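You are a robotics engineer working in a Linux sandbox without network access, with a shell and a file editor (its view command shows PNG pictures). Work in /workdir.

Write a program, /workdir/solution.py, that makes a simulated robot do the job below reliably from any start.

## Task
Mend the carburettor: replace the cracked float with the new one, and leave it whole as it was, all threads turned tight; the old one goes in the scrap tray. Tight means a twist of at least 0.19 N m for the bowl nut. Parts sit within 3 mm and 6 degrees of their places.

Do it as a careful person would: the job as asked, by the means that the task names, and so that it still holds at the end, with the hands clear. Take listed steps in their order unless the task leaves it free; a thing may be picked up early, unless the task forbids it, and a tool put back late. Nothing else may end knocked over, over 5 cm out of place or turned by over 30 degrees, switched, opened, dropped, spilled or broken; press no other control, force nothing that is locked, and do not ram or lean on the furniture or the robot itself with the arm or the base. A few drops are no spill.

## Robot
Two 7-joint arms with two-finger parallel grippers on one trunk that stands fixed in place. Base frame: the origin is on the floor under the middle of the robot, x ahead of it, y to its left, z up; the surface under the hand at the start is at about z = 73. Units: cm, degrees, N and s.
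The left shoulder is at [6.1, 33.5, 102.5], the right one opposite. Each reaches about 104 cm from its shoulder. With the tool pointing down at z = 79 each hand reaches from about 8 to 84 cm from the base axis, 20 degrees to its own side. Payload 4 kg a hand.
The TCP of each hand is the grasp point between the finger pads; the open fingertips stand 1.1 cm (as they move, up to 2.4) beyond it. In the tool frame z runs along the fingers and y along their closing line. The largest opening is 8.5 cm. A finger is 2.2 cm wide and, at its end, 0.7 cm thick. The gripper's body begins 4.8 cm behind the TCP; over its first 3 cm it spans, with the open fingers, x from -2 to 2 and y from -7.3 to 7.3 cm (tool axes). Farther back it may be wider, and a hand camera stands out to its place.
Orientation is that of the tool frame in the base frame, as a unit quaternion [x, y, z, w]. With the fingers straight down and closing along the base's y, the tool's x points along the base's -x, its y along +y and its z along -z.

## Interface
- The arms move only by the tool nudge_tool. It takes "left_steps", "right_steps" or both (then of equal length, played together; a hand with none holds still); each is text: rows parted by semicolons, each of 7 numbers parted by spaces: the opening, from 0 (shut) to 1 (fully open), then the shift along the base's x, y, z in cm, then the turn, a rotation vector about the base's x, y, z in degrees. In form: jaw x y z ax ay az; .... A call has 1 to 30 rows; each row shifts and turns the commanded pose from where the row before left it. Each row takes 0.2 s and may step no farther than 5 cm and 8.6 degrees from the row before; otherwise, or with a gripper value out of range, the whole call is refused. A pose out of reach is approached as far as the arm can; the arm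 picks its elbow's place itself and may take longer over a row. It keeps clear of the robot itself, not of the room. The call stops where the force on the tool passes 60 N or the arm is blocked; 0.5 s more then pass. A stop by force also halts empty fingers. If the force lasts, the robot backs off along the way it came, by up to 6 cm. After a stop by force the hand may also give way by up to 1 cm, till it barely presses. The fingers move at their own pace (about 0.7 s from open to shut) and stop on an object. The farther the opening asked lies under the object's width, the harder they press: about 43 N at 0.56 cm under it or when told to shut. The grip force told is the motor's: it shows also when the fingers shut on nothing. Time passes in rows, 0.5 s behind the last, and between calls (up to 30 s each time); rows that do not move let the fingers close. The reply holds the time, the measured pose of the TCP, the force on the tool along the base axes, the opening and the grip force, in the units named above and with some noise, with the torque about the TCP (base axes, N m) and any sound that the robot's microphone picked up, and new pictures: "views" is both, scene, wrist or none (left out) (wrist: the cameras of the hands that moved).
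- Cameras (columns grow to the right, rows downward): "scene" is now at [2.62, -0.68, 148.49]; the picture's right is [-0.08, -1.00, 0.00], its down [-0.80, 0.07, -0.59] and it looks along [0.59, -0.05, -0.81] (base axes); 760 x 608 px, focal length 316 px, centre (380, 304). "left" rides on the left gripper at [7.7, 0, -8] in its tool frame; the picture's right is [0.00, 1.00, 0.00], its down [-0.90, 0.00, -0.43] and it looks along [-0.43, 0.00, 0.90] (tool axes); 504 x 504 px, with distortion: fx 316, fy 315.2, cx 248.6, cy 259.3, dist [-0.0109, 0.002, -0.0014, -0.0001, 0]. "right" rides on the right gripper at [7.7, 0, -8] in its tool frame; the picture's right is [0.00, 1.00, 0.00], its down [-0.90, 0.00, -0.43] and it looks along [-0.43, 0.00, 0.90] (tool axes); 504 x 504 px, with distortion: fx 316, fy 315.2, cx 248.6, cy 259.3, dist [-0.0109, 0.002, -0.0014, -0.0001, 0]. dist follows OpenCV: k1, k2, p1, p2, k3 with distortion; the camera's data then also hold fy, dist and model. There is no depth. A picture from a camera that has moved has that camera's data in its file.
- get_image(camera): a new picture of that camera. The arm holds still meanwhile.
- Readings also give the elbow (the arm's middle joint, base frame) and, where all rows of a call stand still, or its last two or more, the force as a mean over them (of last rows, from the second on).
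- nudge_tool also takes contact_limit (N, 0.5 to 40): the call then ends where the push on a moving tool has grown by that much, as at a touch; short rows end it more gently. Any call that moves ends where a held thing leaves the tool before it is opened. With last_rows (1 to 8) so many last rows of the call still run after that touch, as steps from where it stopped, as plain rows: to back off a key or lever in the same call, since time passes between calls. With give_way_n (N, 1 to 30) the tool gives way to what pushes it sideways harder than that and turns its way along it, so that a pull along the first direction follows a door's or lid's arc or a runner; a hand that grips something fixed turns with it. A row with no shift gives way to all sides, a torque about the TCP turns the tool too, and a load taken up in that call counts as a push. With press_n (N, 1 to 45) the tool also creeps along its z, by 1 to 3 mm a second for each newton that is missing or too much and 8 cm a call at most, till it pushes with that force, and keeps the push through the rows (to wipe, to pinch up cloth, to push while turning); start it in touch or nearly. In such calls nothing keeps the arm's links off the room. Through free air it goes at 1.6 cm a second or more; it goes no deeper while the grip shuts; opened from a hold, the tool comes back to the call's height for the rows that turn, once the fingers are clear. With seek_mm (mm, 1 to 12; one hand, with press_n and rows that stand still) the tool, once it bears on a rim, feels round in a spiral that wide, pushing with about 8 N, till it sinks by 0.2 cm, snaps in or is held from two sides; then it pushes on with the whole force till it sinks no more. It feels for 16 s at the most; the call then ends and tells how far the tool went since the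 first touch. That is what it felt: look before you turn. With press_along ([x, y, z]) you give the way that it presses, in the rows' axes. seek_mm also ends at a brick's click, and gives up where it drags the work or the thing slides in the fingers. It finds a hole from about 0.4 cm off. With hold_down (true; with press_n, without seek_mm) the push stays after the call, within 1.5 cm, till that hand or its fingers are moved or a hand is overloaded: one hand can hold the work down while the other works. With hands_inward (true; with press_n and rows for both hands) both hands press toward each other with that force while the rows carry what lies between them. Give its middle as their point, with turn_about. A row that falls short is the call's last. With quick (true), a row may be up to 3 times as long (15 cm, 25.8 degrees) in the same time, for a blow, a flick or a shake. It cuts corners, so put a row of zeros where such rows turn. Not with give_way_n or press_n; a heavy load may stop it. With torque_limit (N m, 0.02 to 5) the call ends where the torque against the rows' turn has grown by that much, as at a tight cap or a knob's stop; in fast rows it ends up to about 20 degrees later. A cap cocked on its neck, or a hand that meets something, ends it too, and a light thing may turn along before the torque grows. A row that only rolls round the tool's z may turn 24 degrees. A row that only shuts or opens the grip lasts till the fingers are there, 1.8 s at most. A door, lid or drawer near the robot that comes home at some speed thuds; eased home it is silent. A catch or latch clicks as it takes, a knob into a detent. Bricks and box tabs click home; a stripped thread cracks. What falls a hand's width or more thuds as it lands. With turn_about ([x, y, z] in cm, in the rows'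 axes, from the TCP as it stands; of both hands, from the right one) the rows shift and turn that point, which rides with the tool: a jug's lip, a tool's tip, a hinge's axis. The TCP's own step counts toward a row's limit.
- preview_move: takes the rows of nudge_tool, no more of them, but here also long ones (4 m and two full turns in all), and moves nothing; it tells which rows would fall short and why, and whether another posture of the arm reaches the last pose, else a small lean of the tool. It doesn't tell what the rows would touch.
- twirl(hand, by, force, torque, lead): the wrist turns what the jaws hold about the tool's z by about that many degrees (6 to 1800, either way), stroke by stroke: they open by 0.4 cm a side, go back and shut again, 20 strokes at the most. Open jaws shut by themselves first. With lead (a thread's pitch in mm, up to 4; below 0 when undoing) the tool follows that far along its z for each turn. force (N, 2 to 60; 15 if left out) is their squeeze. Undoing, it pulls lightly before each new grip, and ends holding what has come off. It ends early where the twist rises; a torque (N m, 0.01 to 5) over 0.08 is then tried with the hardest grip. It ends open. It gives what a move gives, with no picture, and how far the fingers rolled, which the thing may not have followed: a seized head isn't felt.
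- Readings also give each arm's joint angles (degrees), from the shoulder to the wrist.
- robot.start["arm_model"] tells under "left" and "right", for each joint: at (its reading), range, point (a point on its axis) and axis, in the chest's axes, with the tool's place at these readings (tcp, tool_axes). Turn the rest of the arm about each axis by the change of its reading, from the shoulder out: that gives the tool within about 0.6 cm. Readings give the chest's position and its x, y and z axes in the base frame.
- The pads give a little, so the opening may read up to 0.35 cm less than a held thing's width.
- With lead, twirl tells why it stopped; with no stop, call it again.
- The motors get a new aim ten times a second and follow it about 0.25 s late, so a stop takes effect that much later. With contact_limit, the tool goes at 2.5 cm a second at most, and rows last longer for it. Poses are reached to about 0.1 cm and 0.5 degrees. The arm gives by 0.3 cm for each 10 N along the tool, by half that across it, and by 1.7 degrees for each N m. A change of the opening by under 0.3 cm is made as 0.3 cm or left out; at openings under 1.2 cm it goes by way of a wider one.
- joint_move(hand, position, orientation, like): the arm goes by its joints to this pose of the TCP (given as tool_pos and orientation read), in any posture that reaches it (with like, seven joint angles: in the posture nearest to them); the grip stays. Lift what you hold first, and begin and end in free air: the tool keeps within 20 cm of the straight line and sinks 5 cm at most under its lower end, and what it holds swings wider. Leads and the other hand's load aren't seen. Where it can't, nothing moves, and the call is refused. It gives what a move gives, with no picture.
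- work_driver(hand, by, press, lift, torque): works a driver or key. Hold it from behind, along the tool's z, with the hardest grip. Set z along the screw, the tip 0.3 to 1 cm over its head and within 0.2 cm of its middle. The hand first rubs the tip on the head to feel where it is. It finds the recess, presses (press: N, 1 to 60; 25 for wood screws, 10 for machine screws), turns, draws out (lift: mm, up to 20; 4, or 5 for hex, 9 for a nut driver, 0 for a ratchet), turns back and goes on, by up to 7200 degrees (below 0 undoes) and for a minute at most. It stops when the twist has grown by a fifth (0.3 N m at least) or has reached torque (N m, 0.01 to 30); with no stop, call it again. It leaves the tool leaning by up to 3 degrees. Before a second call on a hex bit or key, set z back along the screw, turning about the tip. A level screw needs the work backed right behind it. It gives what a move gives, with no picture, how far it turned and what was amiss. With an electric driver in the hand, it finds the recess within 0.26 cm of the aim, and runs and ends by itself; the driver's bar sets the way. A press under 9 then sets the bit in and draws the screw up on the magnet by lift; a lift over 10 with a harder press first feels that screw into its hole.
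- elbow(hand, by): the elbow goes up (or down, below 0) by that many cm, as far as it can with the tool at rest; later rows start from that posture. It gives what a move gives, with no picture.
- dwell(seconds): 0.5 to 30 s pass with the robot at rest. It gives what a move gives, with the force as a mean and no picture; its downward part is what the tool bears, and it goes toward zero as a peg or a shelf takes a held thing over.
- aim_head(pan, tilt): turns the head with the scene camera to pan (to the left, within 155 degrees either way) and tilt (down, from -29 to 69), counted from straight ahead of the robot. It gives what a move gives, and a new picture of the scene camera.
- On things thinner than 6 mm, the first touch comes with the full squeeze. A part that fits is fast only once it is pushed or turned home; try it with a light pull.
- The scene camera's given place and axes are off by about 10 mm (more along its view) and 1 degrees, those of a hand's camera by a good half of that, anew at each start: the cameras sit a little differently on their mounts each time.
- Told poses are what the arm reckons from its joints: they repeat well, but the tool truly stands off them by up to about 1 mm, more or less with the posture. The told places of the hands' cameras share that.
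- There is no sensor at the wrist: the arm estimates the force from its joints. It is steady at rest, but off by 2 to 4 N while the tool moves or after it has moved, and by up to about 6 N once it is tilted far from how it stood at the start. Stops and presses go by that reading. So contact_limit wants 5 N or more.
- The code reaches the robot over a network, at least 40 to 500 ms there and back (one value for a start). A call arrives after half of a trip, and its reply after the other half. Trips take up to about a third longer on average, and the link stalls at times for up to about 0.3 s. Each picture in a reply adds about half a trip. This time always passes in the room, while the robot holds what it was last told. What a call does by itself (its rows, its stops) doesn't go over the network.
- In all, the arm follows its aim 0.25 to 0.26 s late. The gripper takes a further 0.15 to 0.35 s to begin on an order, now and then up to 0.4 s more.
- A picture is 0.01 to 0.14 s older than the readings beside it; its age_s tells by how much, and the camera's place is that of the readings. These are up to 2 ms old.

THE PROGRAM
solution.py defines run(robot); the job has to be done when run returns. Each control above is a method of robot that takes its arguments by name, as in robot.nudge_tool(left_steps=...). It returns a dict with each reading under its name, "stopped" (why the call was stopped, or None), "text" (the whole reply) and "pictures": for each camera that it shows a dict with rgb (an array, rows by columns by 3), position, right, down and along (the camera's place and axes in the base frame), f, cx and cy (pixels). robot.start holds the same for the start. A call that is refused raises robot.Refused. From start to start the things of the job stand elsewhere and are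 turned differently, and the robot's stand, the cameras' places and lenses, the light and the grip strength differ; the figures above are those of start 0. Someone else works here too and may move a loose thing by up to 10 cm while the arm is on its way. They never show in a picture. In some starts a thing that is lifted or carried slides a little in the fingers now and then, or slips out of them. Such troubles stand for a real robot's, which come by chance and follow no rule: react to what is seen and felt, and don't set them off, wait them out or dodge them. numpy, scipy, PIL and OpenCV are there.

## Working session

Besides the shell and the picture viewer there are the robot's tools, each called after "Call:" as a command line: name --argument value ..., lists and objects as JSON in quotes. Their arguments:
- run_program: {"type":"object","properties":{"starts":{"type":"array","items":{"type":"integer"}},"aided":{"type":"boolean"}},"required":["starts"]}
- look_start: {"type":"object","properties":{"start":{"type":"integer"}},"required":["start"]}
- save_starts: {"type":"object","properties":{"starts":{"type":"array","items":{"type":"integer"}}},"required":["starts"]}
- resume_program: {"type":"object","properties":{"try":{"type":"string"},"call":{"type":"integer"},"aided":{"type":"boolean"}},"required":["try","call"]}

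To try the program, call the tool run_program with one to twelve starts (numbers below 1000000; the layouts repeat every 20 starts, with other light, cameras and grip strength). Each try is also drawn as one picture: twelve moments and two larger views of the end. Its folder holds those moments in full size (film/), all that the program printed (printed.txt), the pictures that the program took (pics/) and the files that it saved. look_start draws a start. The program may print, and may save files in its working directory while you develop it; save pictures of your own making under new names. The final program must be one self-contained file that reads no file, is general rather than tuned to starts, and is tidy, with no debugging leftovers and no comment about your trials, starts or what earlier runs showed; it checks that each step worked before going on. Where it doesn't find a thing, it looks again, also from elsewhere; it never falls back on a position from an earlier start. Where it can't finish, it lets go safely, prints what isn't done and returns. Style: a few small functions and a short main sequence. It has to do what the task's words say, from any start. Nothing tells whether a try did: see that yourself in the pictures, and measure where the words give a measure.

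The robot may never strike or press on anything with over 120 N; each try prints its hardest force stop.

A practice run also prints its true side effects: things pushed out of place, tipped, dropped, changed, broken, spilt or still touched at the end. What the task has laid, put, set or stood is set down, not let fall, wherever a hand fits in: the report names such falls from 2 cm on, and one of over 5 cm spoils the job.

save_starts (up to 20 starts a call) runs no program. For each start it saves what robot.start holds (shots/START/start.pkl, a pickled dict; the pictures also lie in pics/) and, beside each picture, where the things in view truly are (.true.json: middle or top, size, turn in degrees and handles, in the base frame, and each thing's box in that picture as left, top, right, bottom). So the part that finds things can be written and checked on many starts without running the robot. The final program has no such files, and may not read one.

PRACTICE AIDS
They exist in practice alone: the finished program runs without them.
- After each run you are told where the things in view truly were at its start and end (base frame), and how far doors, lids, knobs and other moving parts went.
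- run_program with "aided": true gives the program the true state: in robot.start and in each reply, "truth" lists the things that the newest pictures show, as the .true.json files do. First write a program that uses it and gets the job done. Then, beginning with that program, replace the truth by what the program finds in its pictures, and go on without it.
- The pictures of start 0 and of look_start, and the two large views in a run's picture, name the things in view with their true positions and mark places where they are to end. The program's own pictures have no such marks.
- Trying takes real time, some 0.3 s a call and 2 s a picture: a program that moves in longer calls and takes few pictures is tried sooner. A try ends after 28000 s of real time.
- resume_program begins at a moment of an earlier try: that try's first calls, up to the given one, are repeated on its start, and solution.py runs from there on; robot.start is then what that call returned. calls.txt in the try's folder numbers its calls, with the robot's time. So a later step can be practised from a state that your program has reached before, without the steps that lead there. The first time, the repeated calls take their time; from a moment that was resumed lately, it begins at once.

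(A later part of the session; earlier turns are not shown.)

Call:
resume_program --try "047_start1807" --call 502 --aided true

```text
start 1807: the program ran to its end; ended at 1375 s after 13 calls; force stops 0; side effects: none; picture: runs/049_start1807/film.png
truly, at the start (base frame, cm): new float middle [42.9, -4.8, 74.0], turned -89.0 degrees; float bowl middle [59.2, -5.0, 80.7], turned -90.0 degrees; bowl nut middle [59.2, -5.0, 83.6], turned -90.0 degrees; scrap tray top [64.5, -14.8, 73.4], turned -150.0 degrees; variator boss middle [56.7, -26.0, 74.9], turned -90.0 degrees; flange nut middle [57.9, 21.0, 74.8], turned -90.0 degrees; stem seal middle [57.9, 25.5, 74.8], turned -90.0 degrees; spring seat middle [57.9, 30.3, 75.2], turned -90.0 degrees; outer valve spring middle [63.6, 25.0, 75.9], turned -90.0 degrees; plate slide middle [62.2, -25.8, 73.8], turned -90.0 degrees; inner valve spring middle [63.6, 30.3, 75.9], turned -90.0 degrees; plate slide middle [66.7, -25.8, 73.8], turned -90.0 degrees; roller weight middle [56.7, -50.0, 74.7], turned -90.0 degrees; rocker carrier middle [69.5, 23.2, 75.1], turned -90.0 degrees; scrap tray middle [64.5, -14.8, 74.2], turned -150.0 degrees; roller weight middle [61.7, -50.0, 74.7], turned -90.0 degrees
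truly, at the end (base frame, cm): new float middle [59.2, -4.9, 80.1], turned -99.0 degrees; float bowl middle [59.3, -4.9, 80.7], turned -58.0 degrees; bowl nut middle [59.2, -5.0, 83.6], turned -177.0 degrees; cracked float middle [64.5, -14.8, 74.4], turned -90.0 degrees; scrap tray top [64.5, -14.8, 73.4], turned -150.0 degrees; scrap tray middle [64.5, -14.8, 74.2], turned -150.0 degrees; variator boss middle [56.7, -26.0, 74.9], turned -90.0 degrees; plate slide middle [62.2, -25.8, 73.8], turned -90.0 degrees; plate slide middle [66.7, -25.8, 73.8], turned -90.0 degrees; leaflet middle [87.0, -4.0, 86.3], turned -96.0 degrees; plate slide middle [71.2, -25.8, 73.8], turned -90.0 degrees; flange nut middle [57.9, 21.0, 74.8], turned -90.0 degrees; outer valve spring middle [63.6, 25.0, 75.9], turned -90.0 degrees; rocker carrier middle [69.5, 23.2, 75.1], turned -90.0 degrees; stem seal middle [57.9, 25.5, 74.8], turned -90.0 degrees; inner valve spring middle [63.6, 30.3, 75.9], turned -90.0 degrees
[-176.0, (0.2, 'the twist at the wrist rose to the torque asked for', -177.0), (0.25, '', -177.0)]
```

Call:
resume_program --try "047_start1416" --call 450 --aided true

```text
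start 1416: the program ran to its end; ended at 1227 s after 13 calls; force stops 0; side effects: none; picture: runs/050_start1416/film.png
truly, at the start (base frame, cm): new float middle [72.6, 6.6, 74.0], turned -139.0 degrees; float bowl middle [59.2, 10.0, 80.7], turned -90.0 degrees; bowl nut middle [59.2, 10.0, 83.6], turned -90.0 degrees; scrap tray top [71.2, 22.0, 73.4], turned -90.0 degrees; variator boss middle [56.7, -11.0, 74.9], turned -90.0 degrees; plate slide middle [62.2, -10.9, 73.8], turned -90.0 degrees; plate slide middle [66.7, -10.9, 73.8], turned -90.0 degrees; plate slide middle [71.2, -10.9, 73.8], turned -90.0 degrees; flange nut middle [57.9, 36.0, 74.8], turned -90.0 degrees; roller weight middle [56.7, -35.0, 74.7], turned -90.0 degrees; stem seal middle [57.9, 40.5, 74.8], turned -90.0 degrees; roller weight middle [61.7, -35.0, 74.7], turned -90.0 degrees
truly, at the end (base frame, cm): float bowl middle [59.2, 9.9, 80.7], turned -90.0 degrees; bowl nut middle [59.2, 10.0, 83.6], turned -112.0 degrees; cracked float middle [71.2, 22.0, 74.4], turned -66.0 degrees; scrap tray top [71.2, 22.0, 73.4], turned -90.0 degrees; scrap tray middle [71.2, 22.0, 74.2], turned -90.0 degrees; variator boss middle [56.7, -11.0, 74.9], turned -90.0 degrees; plate slide middle [62.2, -10.9, 73.8], turned -90.0 degrees; plate slide middle [66.7, -10.9, 73.8], turned -90.0 degrees; plate slide middle [71.2, -10.9, 73.8], turned -90.0 degrees; flange nut middle [57.9, 36.0, 74.8], turned -90.0 degrees; outer valve spring middle [63.6, 40.0, 75.9], turned -90.0 degrees; rocker carrier middle [69.5, 38.2, 75.1], turned -90.0 degrees; leaflet middle [92.2, 10.3, 86.3], turned -92.0 degrees; stem seal middle [57.9, 40.5, 74.8], turned -90.0 degrees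; inner valve spring middle [63.6, 45.3, 75.9], turned -90.0 degrees; spring seat middle [57.9, 45.3, 75.2], turned -90.0 degrees
[-112.0, (0.2, 'the twist at the wrist rose to the torque asked for', -112.0), (0.25, '', -112.0)]
```

```bash
cd /workdir; cp dev/final_v1.py solution.py; cmp solution.py runs/047_start1315/solution.py && echo restored
```

```text
restored
```

```bash
cd /workdir; cmp solution.py runs/047_start1315/solution.py && echo "solution.py is the tried version"; for d in runs/028_* runs/033_* runs/034_* runs/046_*; do grep twirl $d/calls.log | awk '{printf "%s", (/torque asked/ ? "T" : "-")} END{print ""}'; done | sort | uniq -c
```

```text
solution.py is the tried version
      2 
     31 --TT
```

Call:
run_program --starts '[2000,2101,2202,2303,2404,2505,2606,2708,2809,2911]'

```text
start 2000: the program ran to its end; ended at 1190 s after 459 calls; force stops 0; side effects: none; picture: runs/051_start2000/film.png
truly, at the start (base frame, cm): new float middle [70.4, -9.2, 74.0], turned 51.0 degrees; float bowl middle [59.2, -5.0, 80.7], turned -90.0 degrees; bowl nut middle [59.2, -5.0, 83.6], turned -90.0 degrees; scrap tray top [71.2, 7.0, 73.4], turned -90.0 degrees; flange nut middle [57.9, 21.0, 74.8], turned -90.0 degrees; stem seal middle [57.9, 25.5, 74.8], turned -90.0 degrees; spring seat middle [57.9, 30.3, 75.2], turned -90.0 degrees; outer valve spring middle [63.6, 25.0, 75.9], turned -90.0 degrees; variator boss middle [56.7, -26.0, 74.9], turned -90.0 degrees; inner valve spring middle [63.6, 30.3, 75.9], turned -90.0 degrees; rocker carrier middle [69.5, 23.2, 75.1], turned -90.0 degrees; plate slide middle [62.2, -25.8, 73.8], turned -90.0 degrees
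truly, at the end (base frame, cm): new float middle [59.3, -4.9, 80.1], turned 58.0 degrees; float bowl middle [59.2, -5.0, 80.7], turned -80.0 degrees; bowl nut middle [59.2, -5.0, 83.6], turned -119.0 degrees; cracked float middle [70.9, 7.1, 74.4], turned -88.0 degrees; scrap tray top [71.2, 7.0, 73.4], turned -90.0 degrees; roller weight middle [56.7, -50.0, 74.7], turned -90.0 degrees; spring seat middle [57.9, 52.7, 75.2], turned -90.0 degrees; roller weight middle [56.7, -54.5, 74.7], turned -90.0 degrees; roller weight middle [56.7, -59.0, 74.7], turned -90.0 degrees; spring seat middle [57.9, 30.3, 75.2], turned -90.0 degrees; lapped cylinder head middle [64.0, 41.6, 80.6], turned -90.0 degrees
The carburettor is mended.

start 2101: the program ran to its end; ended at 1172 s after 469 calls; force stops 0; side effects: none; picture: runs/051_start2101/film.png
truly, at the start (base frame, cm): new float middle [64.8, -5.3, 74.0], turned 72.0 degrees; float bowl middle [59.2, 5.0, 80.7], turned -90.0 degrees; bowl nut middle [59.2, 5.0, 83.6], turned -90.0 degrees; scrap tray top [71.2, 17.0, 73.4], turned -90.0 degrees; variator boss middle [56.7, -16.0, 74.9], turned -90.0 degrees; plate slide middle [62.2, -15.8, 73.8], turned -90.0 degrees; plate slide middle [66.7, -15.8, 73.8], turned -90.0 degrees; plate slide middle [71.2, -15.8, 73.8], turned -90.0 degrees; flange nut middle [57.9, 31.0, 74.8], turned -90.0 degrees; roller weight middle [56.7, -40.0, 74.7], turned -90.0 degrees; stem seal middle [57.9, 35.5, 74.8], turned -90.0 degrees; roller weight middle [61.7, -40.0, 74.7], turned -90.0 degrees; outer valve spring middle [63.6, 35.0, 75.9], turned -90.0 degrees; spring seat middle [57.9, 40.3, 75.2], turned -90.0 degrees
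truly, at the end (base frame, cm): float bowl middle [59.3, 5.0, 80.7], turned -67.0 degrees; bowl nut middle [59.2, 5.0, 83.6], turned -113.0 degrees; cracked float middle [71.1, 16.8, 74.4], turned -147.0 degrees; scrap tray top [71.2, 17.0, 73.4], turned -90.0 degrees; roller weight middle [56.7, -44.5, 74.7], turned -90.0 degrees; roller weight middle [56.7, -49.0, 74.7], turned -90.0 degrees; roller weight middle [56.7, -40.0, 74.7], turned -90.0 degrees; spring seat middle [57.9, 40.3, 75.2], turned -90.0 degrees; roller holder middle [59.2, -44.5, 73.5], turned -90.0 degrees; flange nut middle [57.9, 31.0, 74.8], turned -90.0 degrees; roller weight middle [61.7, -44.5, 74.7], turned -90.0 degrees; lapped cylinder head middle [64.0, 51.6, 80.6], turned -90.0 degrees; roller weight middle [61.7, -49.0, 74.7], turned -90.0 degrees; roller weight middle [61.7, -40.0, 74.7], turned -90.0 degrees
float bowl: it is no longer there
The carburettor is mended.

start 2202: the program ran to its end; ended at 1153 s after 466 calls; force stops 0; side effects: none; picture: runs/051_start2202/film.png
truly, at the start (base frame, cm): new float middle [69.5, -10.7, 74.0], turned -19.0 degrees; float bowl middle [59.2, -10.0, 80.7], turned -90.0 degrees; bowl nut middle [59.2, -10.0, 83.6], turned -90.0 degrees; scrap tray top [71.2, 2.0, 73.4], turned -90.0 degrees; stem seal middle [57.9, 20.5, 74.8], turned -90.0 degrees; flange nut middle [57.9, 16.0, 74.8], turned -90.0 degrees; spring seat middle [57.9, 25.3, 75.2], turned -90.0 degrees; outer valve spring middle [63.6, 20.0, 75.9], turned -90.0 degrees; inner valve spring middle [63.6, 25.3, 75.9], turned -90.0 degrees; rocker carrier middle [69.5, 18.2, 75.1], turned -90.0 degrees; lapped cylinder head middle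 [64.1, 36.6, 80.6], turned -90.0 degrees; spring retainer middle [69.7, 25.7, 74.8], turned -90.0 degrees; parts board middle [63.9, 36.5, 74.2], turned -90.0 degrees; variator boss middle [56.7, -31.0, 74.9], turned -90.0 degrees; scrap tray middle [71.2, 2.0, 74.2], turned -90.0 degrees; spring seat middle [57.9, 47.7, 75.2], turned -90.0 degrees
truly, at the end (base frame, cm): new float middle [59.3, -10.0, 80.1], turned -24.0 degrees; float bowl middle [59.3, -9.9, 80.7], turned -80.0 degrees; bowl nut middle [59.2, -10.0, 83.6], turned -118.0 degrees; cracked float middle [71.4, 1.8, 74.4], turned -127.0 degrees; scrap tray top [71.2, 2.0, 73.4], turned -90.0 degrees; spring seat middle [57.9, 47.7, 75.2], turned -90.0 degrees; roller weight middle [56.7, -55.0, 74.7], turned -90.0 degrees; variator boss middle [56.7, -31.0, 74.9], turned -90.0 degrees; roller weight middle [56.7, -59.5, 74.7], turned -90.0 degrees
The carburettor is mended.

start 2303: the program ran to its end; ended at 1164 s after 491 calls; force stops 0; side effects: none; picture: runs/051_start2303/film.png
truly, at the start (base frame, cm): new float middle [73.7, -7.5, 74.0], turned 100.0 degrees; float bowl middle [59.2, -5.0, 80.7], turned -90.0 degrees; bowl nut middle [59.2, -5.0, 83.6], turned -90.0 degrees; scrap tray top [71.2, 7.0, 73.4], turned -90.0 degrees; flange nut middle [57.9, 21.0, 74.8], turned -90.0 degrees; variator boss middle [56.7, -26.0, 74.9], turned -90.0 degrees; stem seal middle [57.9, 25.5, 74.8], turned -90.0 degrees; spring seat middle [57.9, 30.3, 75.2], turned -90.0 degrees; outer valve spring middle [63.6, 25.0, 75.9], turned -90.0 degrees; inner valve spring middle [63.6, 30.3, 75.9], turned -90.0 degrees; plate slide middle [62.2, -25.8, 73.8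], turned -90.0 degrees; plate slide middle [66.7, -25.8, 73.8], turned -90.0 degrees; rocker carrier middle [69.5, 23.2, 75.1], turned -90.0 degrees; lapped cylinder head middle [64.0, 41.6, 80.6], turned -90.0 degrees
truly, at the end (base frame, cm): new float middle [59.3, -5.0, 80.1], turned 98.0 degrees; float bowl middle [59.3, -5.0, 80.7], turned -50.0 degrees; bowl nut middle [59.2, -5.0, 83.6], turned -113.0 degrees; cracked float middle [71.1, 6.4, 74.4], turned -87.0 degrees; scrap tray top [71.2, 7.0, 73.4], turned -90.0 degrees; roller weight middle [56.7, -50.0, 74.7], turned -90.0 degrees; spring seat middle [57.9, 52.7, 75.2], turned -90.0 degrees; roller weight middle [56.7, -54.5, 74.7], turned -90.0 degrees; roller weight middle [56.7, -59.0, 74.7], turned -90.0 degrees; spring seat middle [57.9, 30.3, 75.2], turned -90.0 degrees; lapped cylinder head middle [64.0, 41.6, 80.6], turned -90.0 degrees; roller weight middle [61.7, -50.0, 74.7], turned -90.0 degrees
jet baffle: the fingers did not close on it
The carburettor is mended.

start 2404: the program ran to its end; ended at 1318 s after 507 calls; force stops 0; side effects: none; picture: runs/051_start2404/film.png
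truly, at the start (base frame, cm): new float middle [68.9, -13.4, 74.0], turned -105.0 degrees; float bowl middle [54.2, -10.0, 80.7], turned -90.0 degrees; bowl nut middle [54.2, -10.0, 83.6], turned -90.0 degrees; scrap tray top [66.2, 2.0, 73.4], turned -90.0 degrees; flange nut middle [52.9, 16.0, 74.8], turned -90.0 degrees; stem seal middle [52.9, 20.5, 74.8], turned -90.0 degrees; outer valve spring middle [58.6, 20.0, 75.9], turned -90.0 degrees; spring seat middle [52.9, 25.3, 75.2], turned -90.0 degrees; inner valve spring middle [58.6, 25.3, 75.9], turned -90.0 degrees; rocker carrier middle [64.5, 18.2, 75.1], turned -90.0 degrees; variator boss middle [51.7, -31.0, 74.9], turned -90.0 degrees; spring retainer middle [64.7, 25.7, 74.8], turned -90.0 degrees; lapped cylinder head middle [59.1, 36.6, 80.6], turned -90.0 degrees; plate slide middle [57.2, -30.9, 73.8], turned -90.0 degrees; scrap tray middle [66.2, 2.0, 74.2], turned -90.0 degrees; plate slide middle [61.7, -30.9, 73.8], turned -90.0 degrees
truly, at the end (base frame, cm): new float middle [54.2, -9.9, 80.1], turned -126.0 degrees; float bowl middle [54.1, -10.0, 80.7], turned -23.0 degrees; bowl nut middle [54.2, -10.0, 83.6], turned 157.0 degrees; cracked float middle [66.2, 2.0, 74.4], turned 55.0 degrees; scrap tray top [66.2, 2.0, 73.4], turned -90.0 degrees; spring seat middle [52.9, 47.7, 75.2], turned -90.0 degrees; roller weight middle [51.7, -55.0, 74.7], turned -90.0 degrees; variator boss middle [51.7, -31.0, 74.9], turned -90.0 degrees; roller weight middle [51.7, -59.5, 74.7], turned -90.0 degrees; inner valve spring middle [58.6, 47.7, 75.9], turned -90.0 degrees; lapped cylinder head middle [59.1, 36.6, 80.6], turned -90.0 degrees; roller weight middle [56.7, -55.0, 74.7],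 turned -90.0 degrees; roller weight middle [51.7, -64.0, 74.7], turned -90.0 degrees; roller holder middle [54.2, -59.5, 73.5], turned -90.0 degrees; spring seat middle [52.9, 25.3, 75.2], turned -90.0 degrees; roller weight middle [56.7, -59.5, 74.7], turned -90.0 degrees
float bowl: it slipped out of the fingers
bowl nut: it slipped out of the fingers
The carburettor is mended.

start 2505: the program ran to its end; ended at 50 s after 34 calls; force stops 0; side effects: none; picture: runs/051_start2505/film.png
truly, at the start (base frame, cm): new float middle [43.6, 3.0, 74.0], turned -165.0 degrees; float bowl middle [59.2, 5.0, 80.7], turned -90.0 degrees; bowl nut middle [59.2, 5.0, 83.6], turned -90.0 degrees; scrap tray top [71.2, 17.0, 73.4], turned -90.0 degrees; flange nut middle [57.9, 31.0, 74.8], turned -90.0 degrees; stem seal middle [57.9, 35.5, 74.8], turned -90.0 degrees; outer valve spring middle [63.6, 35.0, 75.9], turned -90.0 degrees; spring seat middle [57.9, 40.3, 75.2], turned -90.0 degrees; inner valve spring middle [63.6, 40.3, 75.9], turned -90.0 degrees; rocker carrier middle [69.5, 33.2, 75.1], turned -90.0 degrees; variator boss middle [56.7, -16.0, 74.9], turned -90.0 degrees; spring retainer middle [69.7, 40.7, 74.8], turned -90.0 degrees; scrap tray middle [71.2, 17.0, 74.2], turned -90.0 degrees; lapped cylinder head middle [64.1, 51.6, 80.6], turned -90.0 degrees; plate slide middle [62.2, -15.9, 73.8], turned -90.0 degrees; parts board middle [63.9, 51.5, 74.2], turned -90.0 degrees
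truly, at the end (base frame, cm): new float middle [43.6, 3.0, 74.0], turned -165.0 degrees; float bowl middle [59.2, 5.0, 80.7], turned -90.0 degrees; bowl nut middle [59.2, 5.0, 83.6], turned -90.0 degrees; scrap tray top [71.2, 17.0, 73.4], turned -90.0 degrees; roller weight middle [56.7, -44.5, 74.7], turned -90.0 degrees; roller weight middle [56.7, -49.0, 74.7], turned -90.0 degrees; roller weight middle [56.7, -40.0, 74.7], turned -90.0 degrees; spring seat middle [57.9, 40.3, 75.2], turned -90.0 degrees; stem seal middle [57.9, 35.5, 74.8], turned -90.0 degrees; roller holder middle [59.2, -44.5, 73.5], turned -90.0 degrees; flange nut middle [57.9, 31.0, 74.8], turned -90.0 degrees; roller weight middle [61.7, -44.5, 74.7], turned -90.0 degrees; roller weight middle [61.7, -49.0, 74.7], turned -90.0 degrees; roller weight middle [61.7, -40.0, 74.7], turned -90.0 degrees; lapped cylinder head middle [64.1, 51.6, 80.6], turned -90.0 degrees
Stopped, as the hand cannot get at the stem. Not done: measure the carburettor, find the new float, find the scrap tray, undo the nut, take off the nut, take off the bowl, take off the baffle, put the cracked float in the tray, put on the new float, press on the baffle, put on the bowl, tighten the nut, see that the cracked float is still in the tray.

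start 2606: the program ran to its end; ended at 1412 s after 510 calls; force stops 0; side effects: none; picture: runs/051_start2606/film.png
truly, at the start (base frame, cm): new float middle [45.7, -10.7, 74.0], turned -58.0 degrees; float bowl middle [59.2, -5.0, 80.7], turned -90.0 degrees; bowl nut middle [59.2, -5.0, 83.6], turned -90.0 degrees; scrap tray top [71.2, 7.0, 73.4], turned -90.0 degrees; flange nut middle [57.9, 21.0, 74.8], turned -90.0 degrees; stem seal middle [57.9, 25.5, 74.8], turned -90.0 degrees; variator boss middle [56.7, -26.0, 74.9], turned -90.0 degrees; outer valve spring middle [63.6, 25.0, 75.9], turned -90.0 degrees; spring seat middle [57.9, 30.3, 75.2], turned -90.0 degrees; inner valve spring middle [63.6, 30.3, 75.9], turned -90.0 degrees; plate slide middle [62.2, -25.9, 73.8], turned -90.0 degrees
truly, at the end (base frame, cm): new float middle [59.2, -5.0, 80.1], turned -59.0 degrees; float bowl middle [59.3, -4.9, 80.7], turned -45.0 degrees; bowl nut middle [59.2, -5.0, 83.6], turned -81.0 degrees; cracked float middle [71.3, 6.6, 74.4], turned -100.0 degrees; scrap tray top [71.2, 7.0, 73.4], turned -90.0 degrees; roller weight middle [56.7, -50.0, 74.7], turned -90.0 degrees; spring seat middle [57.9, 52.7, 75.2], turned -90.0 degrees; roller weight middle [56.7, -54.5, 74.7], turned -90.0 degrees; roller weight middle [56.7, -59.0, 74.7], turned -90.0 degrees; spring seat middle [57.9, 30.3, 75.2], turned -90.0 degrees; lapped cylinder head middle [64.1, 41.6, 80.6], turned -90.0 degrees; roller weight middle [61.7, -50.0, 74.7], turned -90.0 degrees
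jet baffle: it is no longer there
The carburettor is mended.

start 2708: the program ran to its end; ended at 1187 s after 470 calls; force stops 0; side effects: none; picture: runs/051_start2708/film.png
truly, at the start (base frame, cm): new float middle [54.3, -6.7, 74.0], turned 131.0 degrees; float bowl middle [54.2, 5.0, 80.7], turned -90.0 degrees; bowl nut middle [54.2, 5.0, 83.6], turned -90.0 degrees; scrap tray top [66.2, 17.0, 73.4], turned -90.0 degrees; variator boss middle [51.7, -16.0, 74.9], turned -90.0 degrees; plate slide middle [57.2, -15.9, 73.8], turned -90.0 degrees; flange nut middle [52.9, 31.0, 74.8], turned -90.0 degrees; stem seal middle [52.9, 35.5, 74.8], turned -90.0 degrees; plate slide middle [61.7, -15.9, 73.8], turned -90.0 degrees; outer valve spring middle [58.6, 35.0, 75.9], turned -90.0 degrees; spring seat middle [52.9, 40.3, 75.2], turned -90.0 degrees; plate slide middle [66.2, -15.9, 73.8], turned -90.0 degrees; inner valve spring middle [58.6, 40.3, 75.9], turned -90.0 degrees; rocker carrier middle [64.5, 33.2, 75.1], turned -90.0 degrees; scrap tray middle [66.2, 17.0, 74.2], turned -90.0 degrees
truly, at the end (base frame, cm): float bowl middle [54.2, 5.0, 80.7], turned -124.0 degrees; bowl nut middle [54.2, 5.0, 83.6], turned -111.0 degrees; cracked float middle [66.3, 17.0, 74.4], turned -135.0 degrees; scrap tray top [66.2, 17.0, 73.4], turned -90.0 degrees; roller weight middle [51.7, -44.5, 74.7], turned -90.0 degrees; roller weight middle [51.7, -49.0, 74.7], turned -90.0 degrees; roller weight middle [51.7, -40.0, 74.7], turned -90.0 degrees; spring seat middle [52.9, 40.3, 75.2], turned -90.0 degrees; roller holder middle [54.2, -44.5, 73.5], turned -90.0 degrees; roller weight middle [56.7, -44.5, 74.7], turned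 -90.0 degrees; lapped cylinder head middle [59.1, 51.6, 80.6], turned -90.0 degrees; roller weight middle [56.7, -49.0, 74.7], turned -90.0 degrees; flange nut middle [52.9, 31.0, 74.8], turned -90.0 degrees; roller weight middle [56.7, -40.0, 74.7], turned -90.0 degrees; inner valve spring middle [58.6, 40.3, 75.9], turned -90.0 degrees; spring seat middle [52.9, 62.7, 75.2], turned -90.0 degrees
jet baffle: it slipped out of the fingers
float bowl: it slipped out of the fingers
The carburettor is mended.

start 2809: the program ran to its end; ended at 1187 s after 485 calls; force stops 0; side effects: none; picture: runs/051_start2809/film.png
truly, at the start (base frame, cm): new float middle [69.2, -6.8, 74.0], turned 25.0 degrees; float bowl middle [59.2, -5.0, 80.7], turned -90.0 degrees; bowl nut middle [59.2, -5.0, 83.6], turned -90.0 degrees; scrap tray top [71.2, 7.0, 73.4], turned -90.0 degrees; variator boss middle [56.7, -26.0, 74.9], turned -90.0 degrees; plate slide middle [62.2, -25.8, 73.8], turned -90.0 degrees; plate slide middle [66.7, -25.8, 73.8], turned -90.0 degrees; flange nut middle [57.9, 21.0, 74.8], turned -90.0 degrees; roller weight middle [56.7, -50.0, 74.7], turned -90.0 degrees; stem seal middle [57.9, 25.5, 74.8], turned -90.0 degrees; plate slide middle [71.2, -25.8, 73.8], turned -90.0 degrees; spring seat middle [57.9, 30.3, 75.2], turned -90.0 degrees; roller weight middle [61.7, -50.0, 74.7], turned -90.0 degrees; outer valve spring middle [63.6, 25.0, 75.9], turned -90.0 degrees; roller weight middle [56.7, -54.5, 74.7], turned -90.0 degrees; inner valve spring middle [63.6, 30.3, 75.9], turned -90.0 degrees
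truly, at the end (base frame, cm): new float middle [59.2, -4.9, 80.1], turned 39.0 degrees; float bowl middle [59.1, -4.9, 80.7], turned -89.0 degrees; bowl nut middle [59.2, -5.0, 83.6], turned -132.0 degrees; cracked float middle [71.1, 6.8, 74.4], turned -88.0 degrees; scrap tray top [71.2, 7.0, 73.4], turned -90.0 degrees; roller weight middle [56.7, -50.0, 74.7], turned -90.0 degrees; roller weight middle [56.7, -54.5, 74.7], turned -90.0 degrees; spring seat middle [57.9, 52.7, 75.2], turned -90.0 degrees; roller weight middle [56.7, -59.0, 74.7], turned -90.0 degrees; spring seat middle [57.9, 30.3, 75.2], turned -90.0 degrees; lapped cylinder head middle [64.0, 41.6, 80.6], turned -90.0 degrees; roller weight middle [61.7, -50.0, 74.7], turned -90.0 degrees; roller holder middle [59.2, -54.5, 73.5], turned -90.0 degrees
bowl nut: the fingers did not close on it
The carburettor is mended.

start 2911: the program ran to its end; ended at 1294 s after 520 calls; force stops 0; side effects: none; picture: runs/051_start2911/film.png
truly, at the start (base frame, cm): new float middle [60.9, 17.8, 74.0], turned 13.0 degrees; float bowl middle [64.2, 5.0, 80.7], turned -90.0 degrees; bowl nut middle [64.2, 5.0, 83.6], turned -90.0 degrees; scrap tray top [76.2, 17.0, 73.4], turned -90.0 degrees; flange nut middle [62.9, 31.0, 74.8], turned -90.0 degrees; stem seal middle [62.9, 35.5, 74.8], turned -90.0 degrees; spring seat middle [62.9, 40.3, 75.2], turned -90.0 degrees; outer valve spring middle [68.6, 35.0, 75.9], turned -90.0 degrees; variator boss middle [61.7, -16.0, 74.9], turned -90.0 degrees; inner valve spring middle [68.6, 40.3, 75.9], turned -90.0 degrees; plate slide middle [67.2, -15.9, 73.8], turned -90.0 degrees; rocker carrier middle [74.5, 33.2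, 75.1], turned -90.0 degrees; lapped cylinder head middle [69.1, 51.6, 80.6], turned -90.0 degrees; spring retainer middle [74.7, 40.7, 74.8], turned -90.0 degrees; plate slide middle [71.7, -15.9, 73.8], turned -90.0 degrees
truly, at the end (base frame, cm): float bowl middle [64.2, 5.1, 80.7], turned 134.0 degrees; bowl nut middle [64.2, 5.0, 83.6], turned -118.0 degrees; cracked float middle [76.1, 17.2, 74.4], turned -108.0 degrees; scrap tray top [76.2, 17.0, 73.4], turned -90.0 degrees; roller weight middle [61.7, -44.5, 74.7], turned -90.0 degrees; roller weight middle [61.7, -49.0, 74.7], turned -90.0 degrees; roller weight middle [61.7, -40.0, 74.7], turned -90.0 degrees
jet baffle: it is no longer there
float bowl: it slipped out of the fingers
The carburettor is mended.
```

```bash
cd /workdir; ls runs | tail -15; ls runs/051_start2505 runs/051_start2505/pics runs/051_start2505/film; cat runs/051_start2505/printed.txt; cat runs/051_start2505/calls.txt | cut -c1-260
```

```text
047_start1807
047_start1910
048_start1315
049_start1807
050_start1416
051_start2000
051_start2101
051_start2202
051_start2303
051_start2404
051_start2505
051_start2606
051_start2708
051_start2809
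051_start2911
runs/051_start2505:
calls.txt
film
film.png
pics
printed.txt
solution.py

runs/051_start2505/film:
00_0s.png
01_7s.png
02_13s.png
03_13s.png
04_19s.png
05_26s.png
06_32s.png
07_39s.png
08_44s.png
09_44s.png
10_49s.png
11_50s.png

runs/051_start2505/pics:
000_left.json
000_left.png
000_right.json
000_right.png
000_scene.json
000_scene.png
004_left.json
004_left.png
006_left.json
006_left.png
008_left.json
008_left.png
011_left.json
011_left.png
014_left.json
014_left.png
016_left.json
016_left.png
019_left.json
019_left.png
021_left.json
021_left.png
023_left.json
023_left.png
025_left.json
025_left.png
029_left.json
029_left.png
Stopped, as the hand cannot get at the stem. Not done: measure the carburettor, find the new float, find the scrap tray, undo the nut, take off the nut, take off the bowl, take off the baffle, put the cracked float in the tray, put on the new float, press on the baffle, put on the bowl, tighten the nut, see that the cracked float is still in the tray.
1 3.5 s nudge_tool
2 6.9 s nudge_tool
3 7.0 s get_image
4 7.8 s nudge_tool
5 7.8 s get_image
6 11.4 s nudge_tool
7 11.4 s get_image
8 13.0 s nudge_tool
9 13.1 s get_image
10 19.1 s nudge_tool
11 19.1 s get_image
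12 20.3 s nudge_tool
13 20.4 s get_image
14 26.4 s nudge_tool
15 26.4 s get_image
16 27.8 s nudge_tool
17 27.9 s get_image
18 29.2 s nudge_tool
19 29.2 s get_image
20 30.8 s nudge_tool
21 30.9 s get_image
22 31.9 s nudge_tool
23 32.8 s nudge_tool
24 32.9 s get_image
25 38.5 s nudge_tool
26 39.3 s nudge_tool
27 40.2 s nudge_tool
28 41.0 s nudge_tool
29 41.7 s nudge_tool
30 43.7 s nudge_tool
31 44.4 s nudge_tool
32 49.0 s nudge_tool
33 49.7 s nudge_tool
34 50.5 s nudge_tool
```

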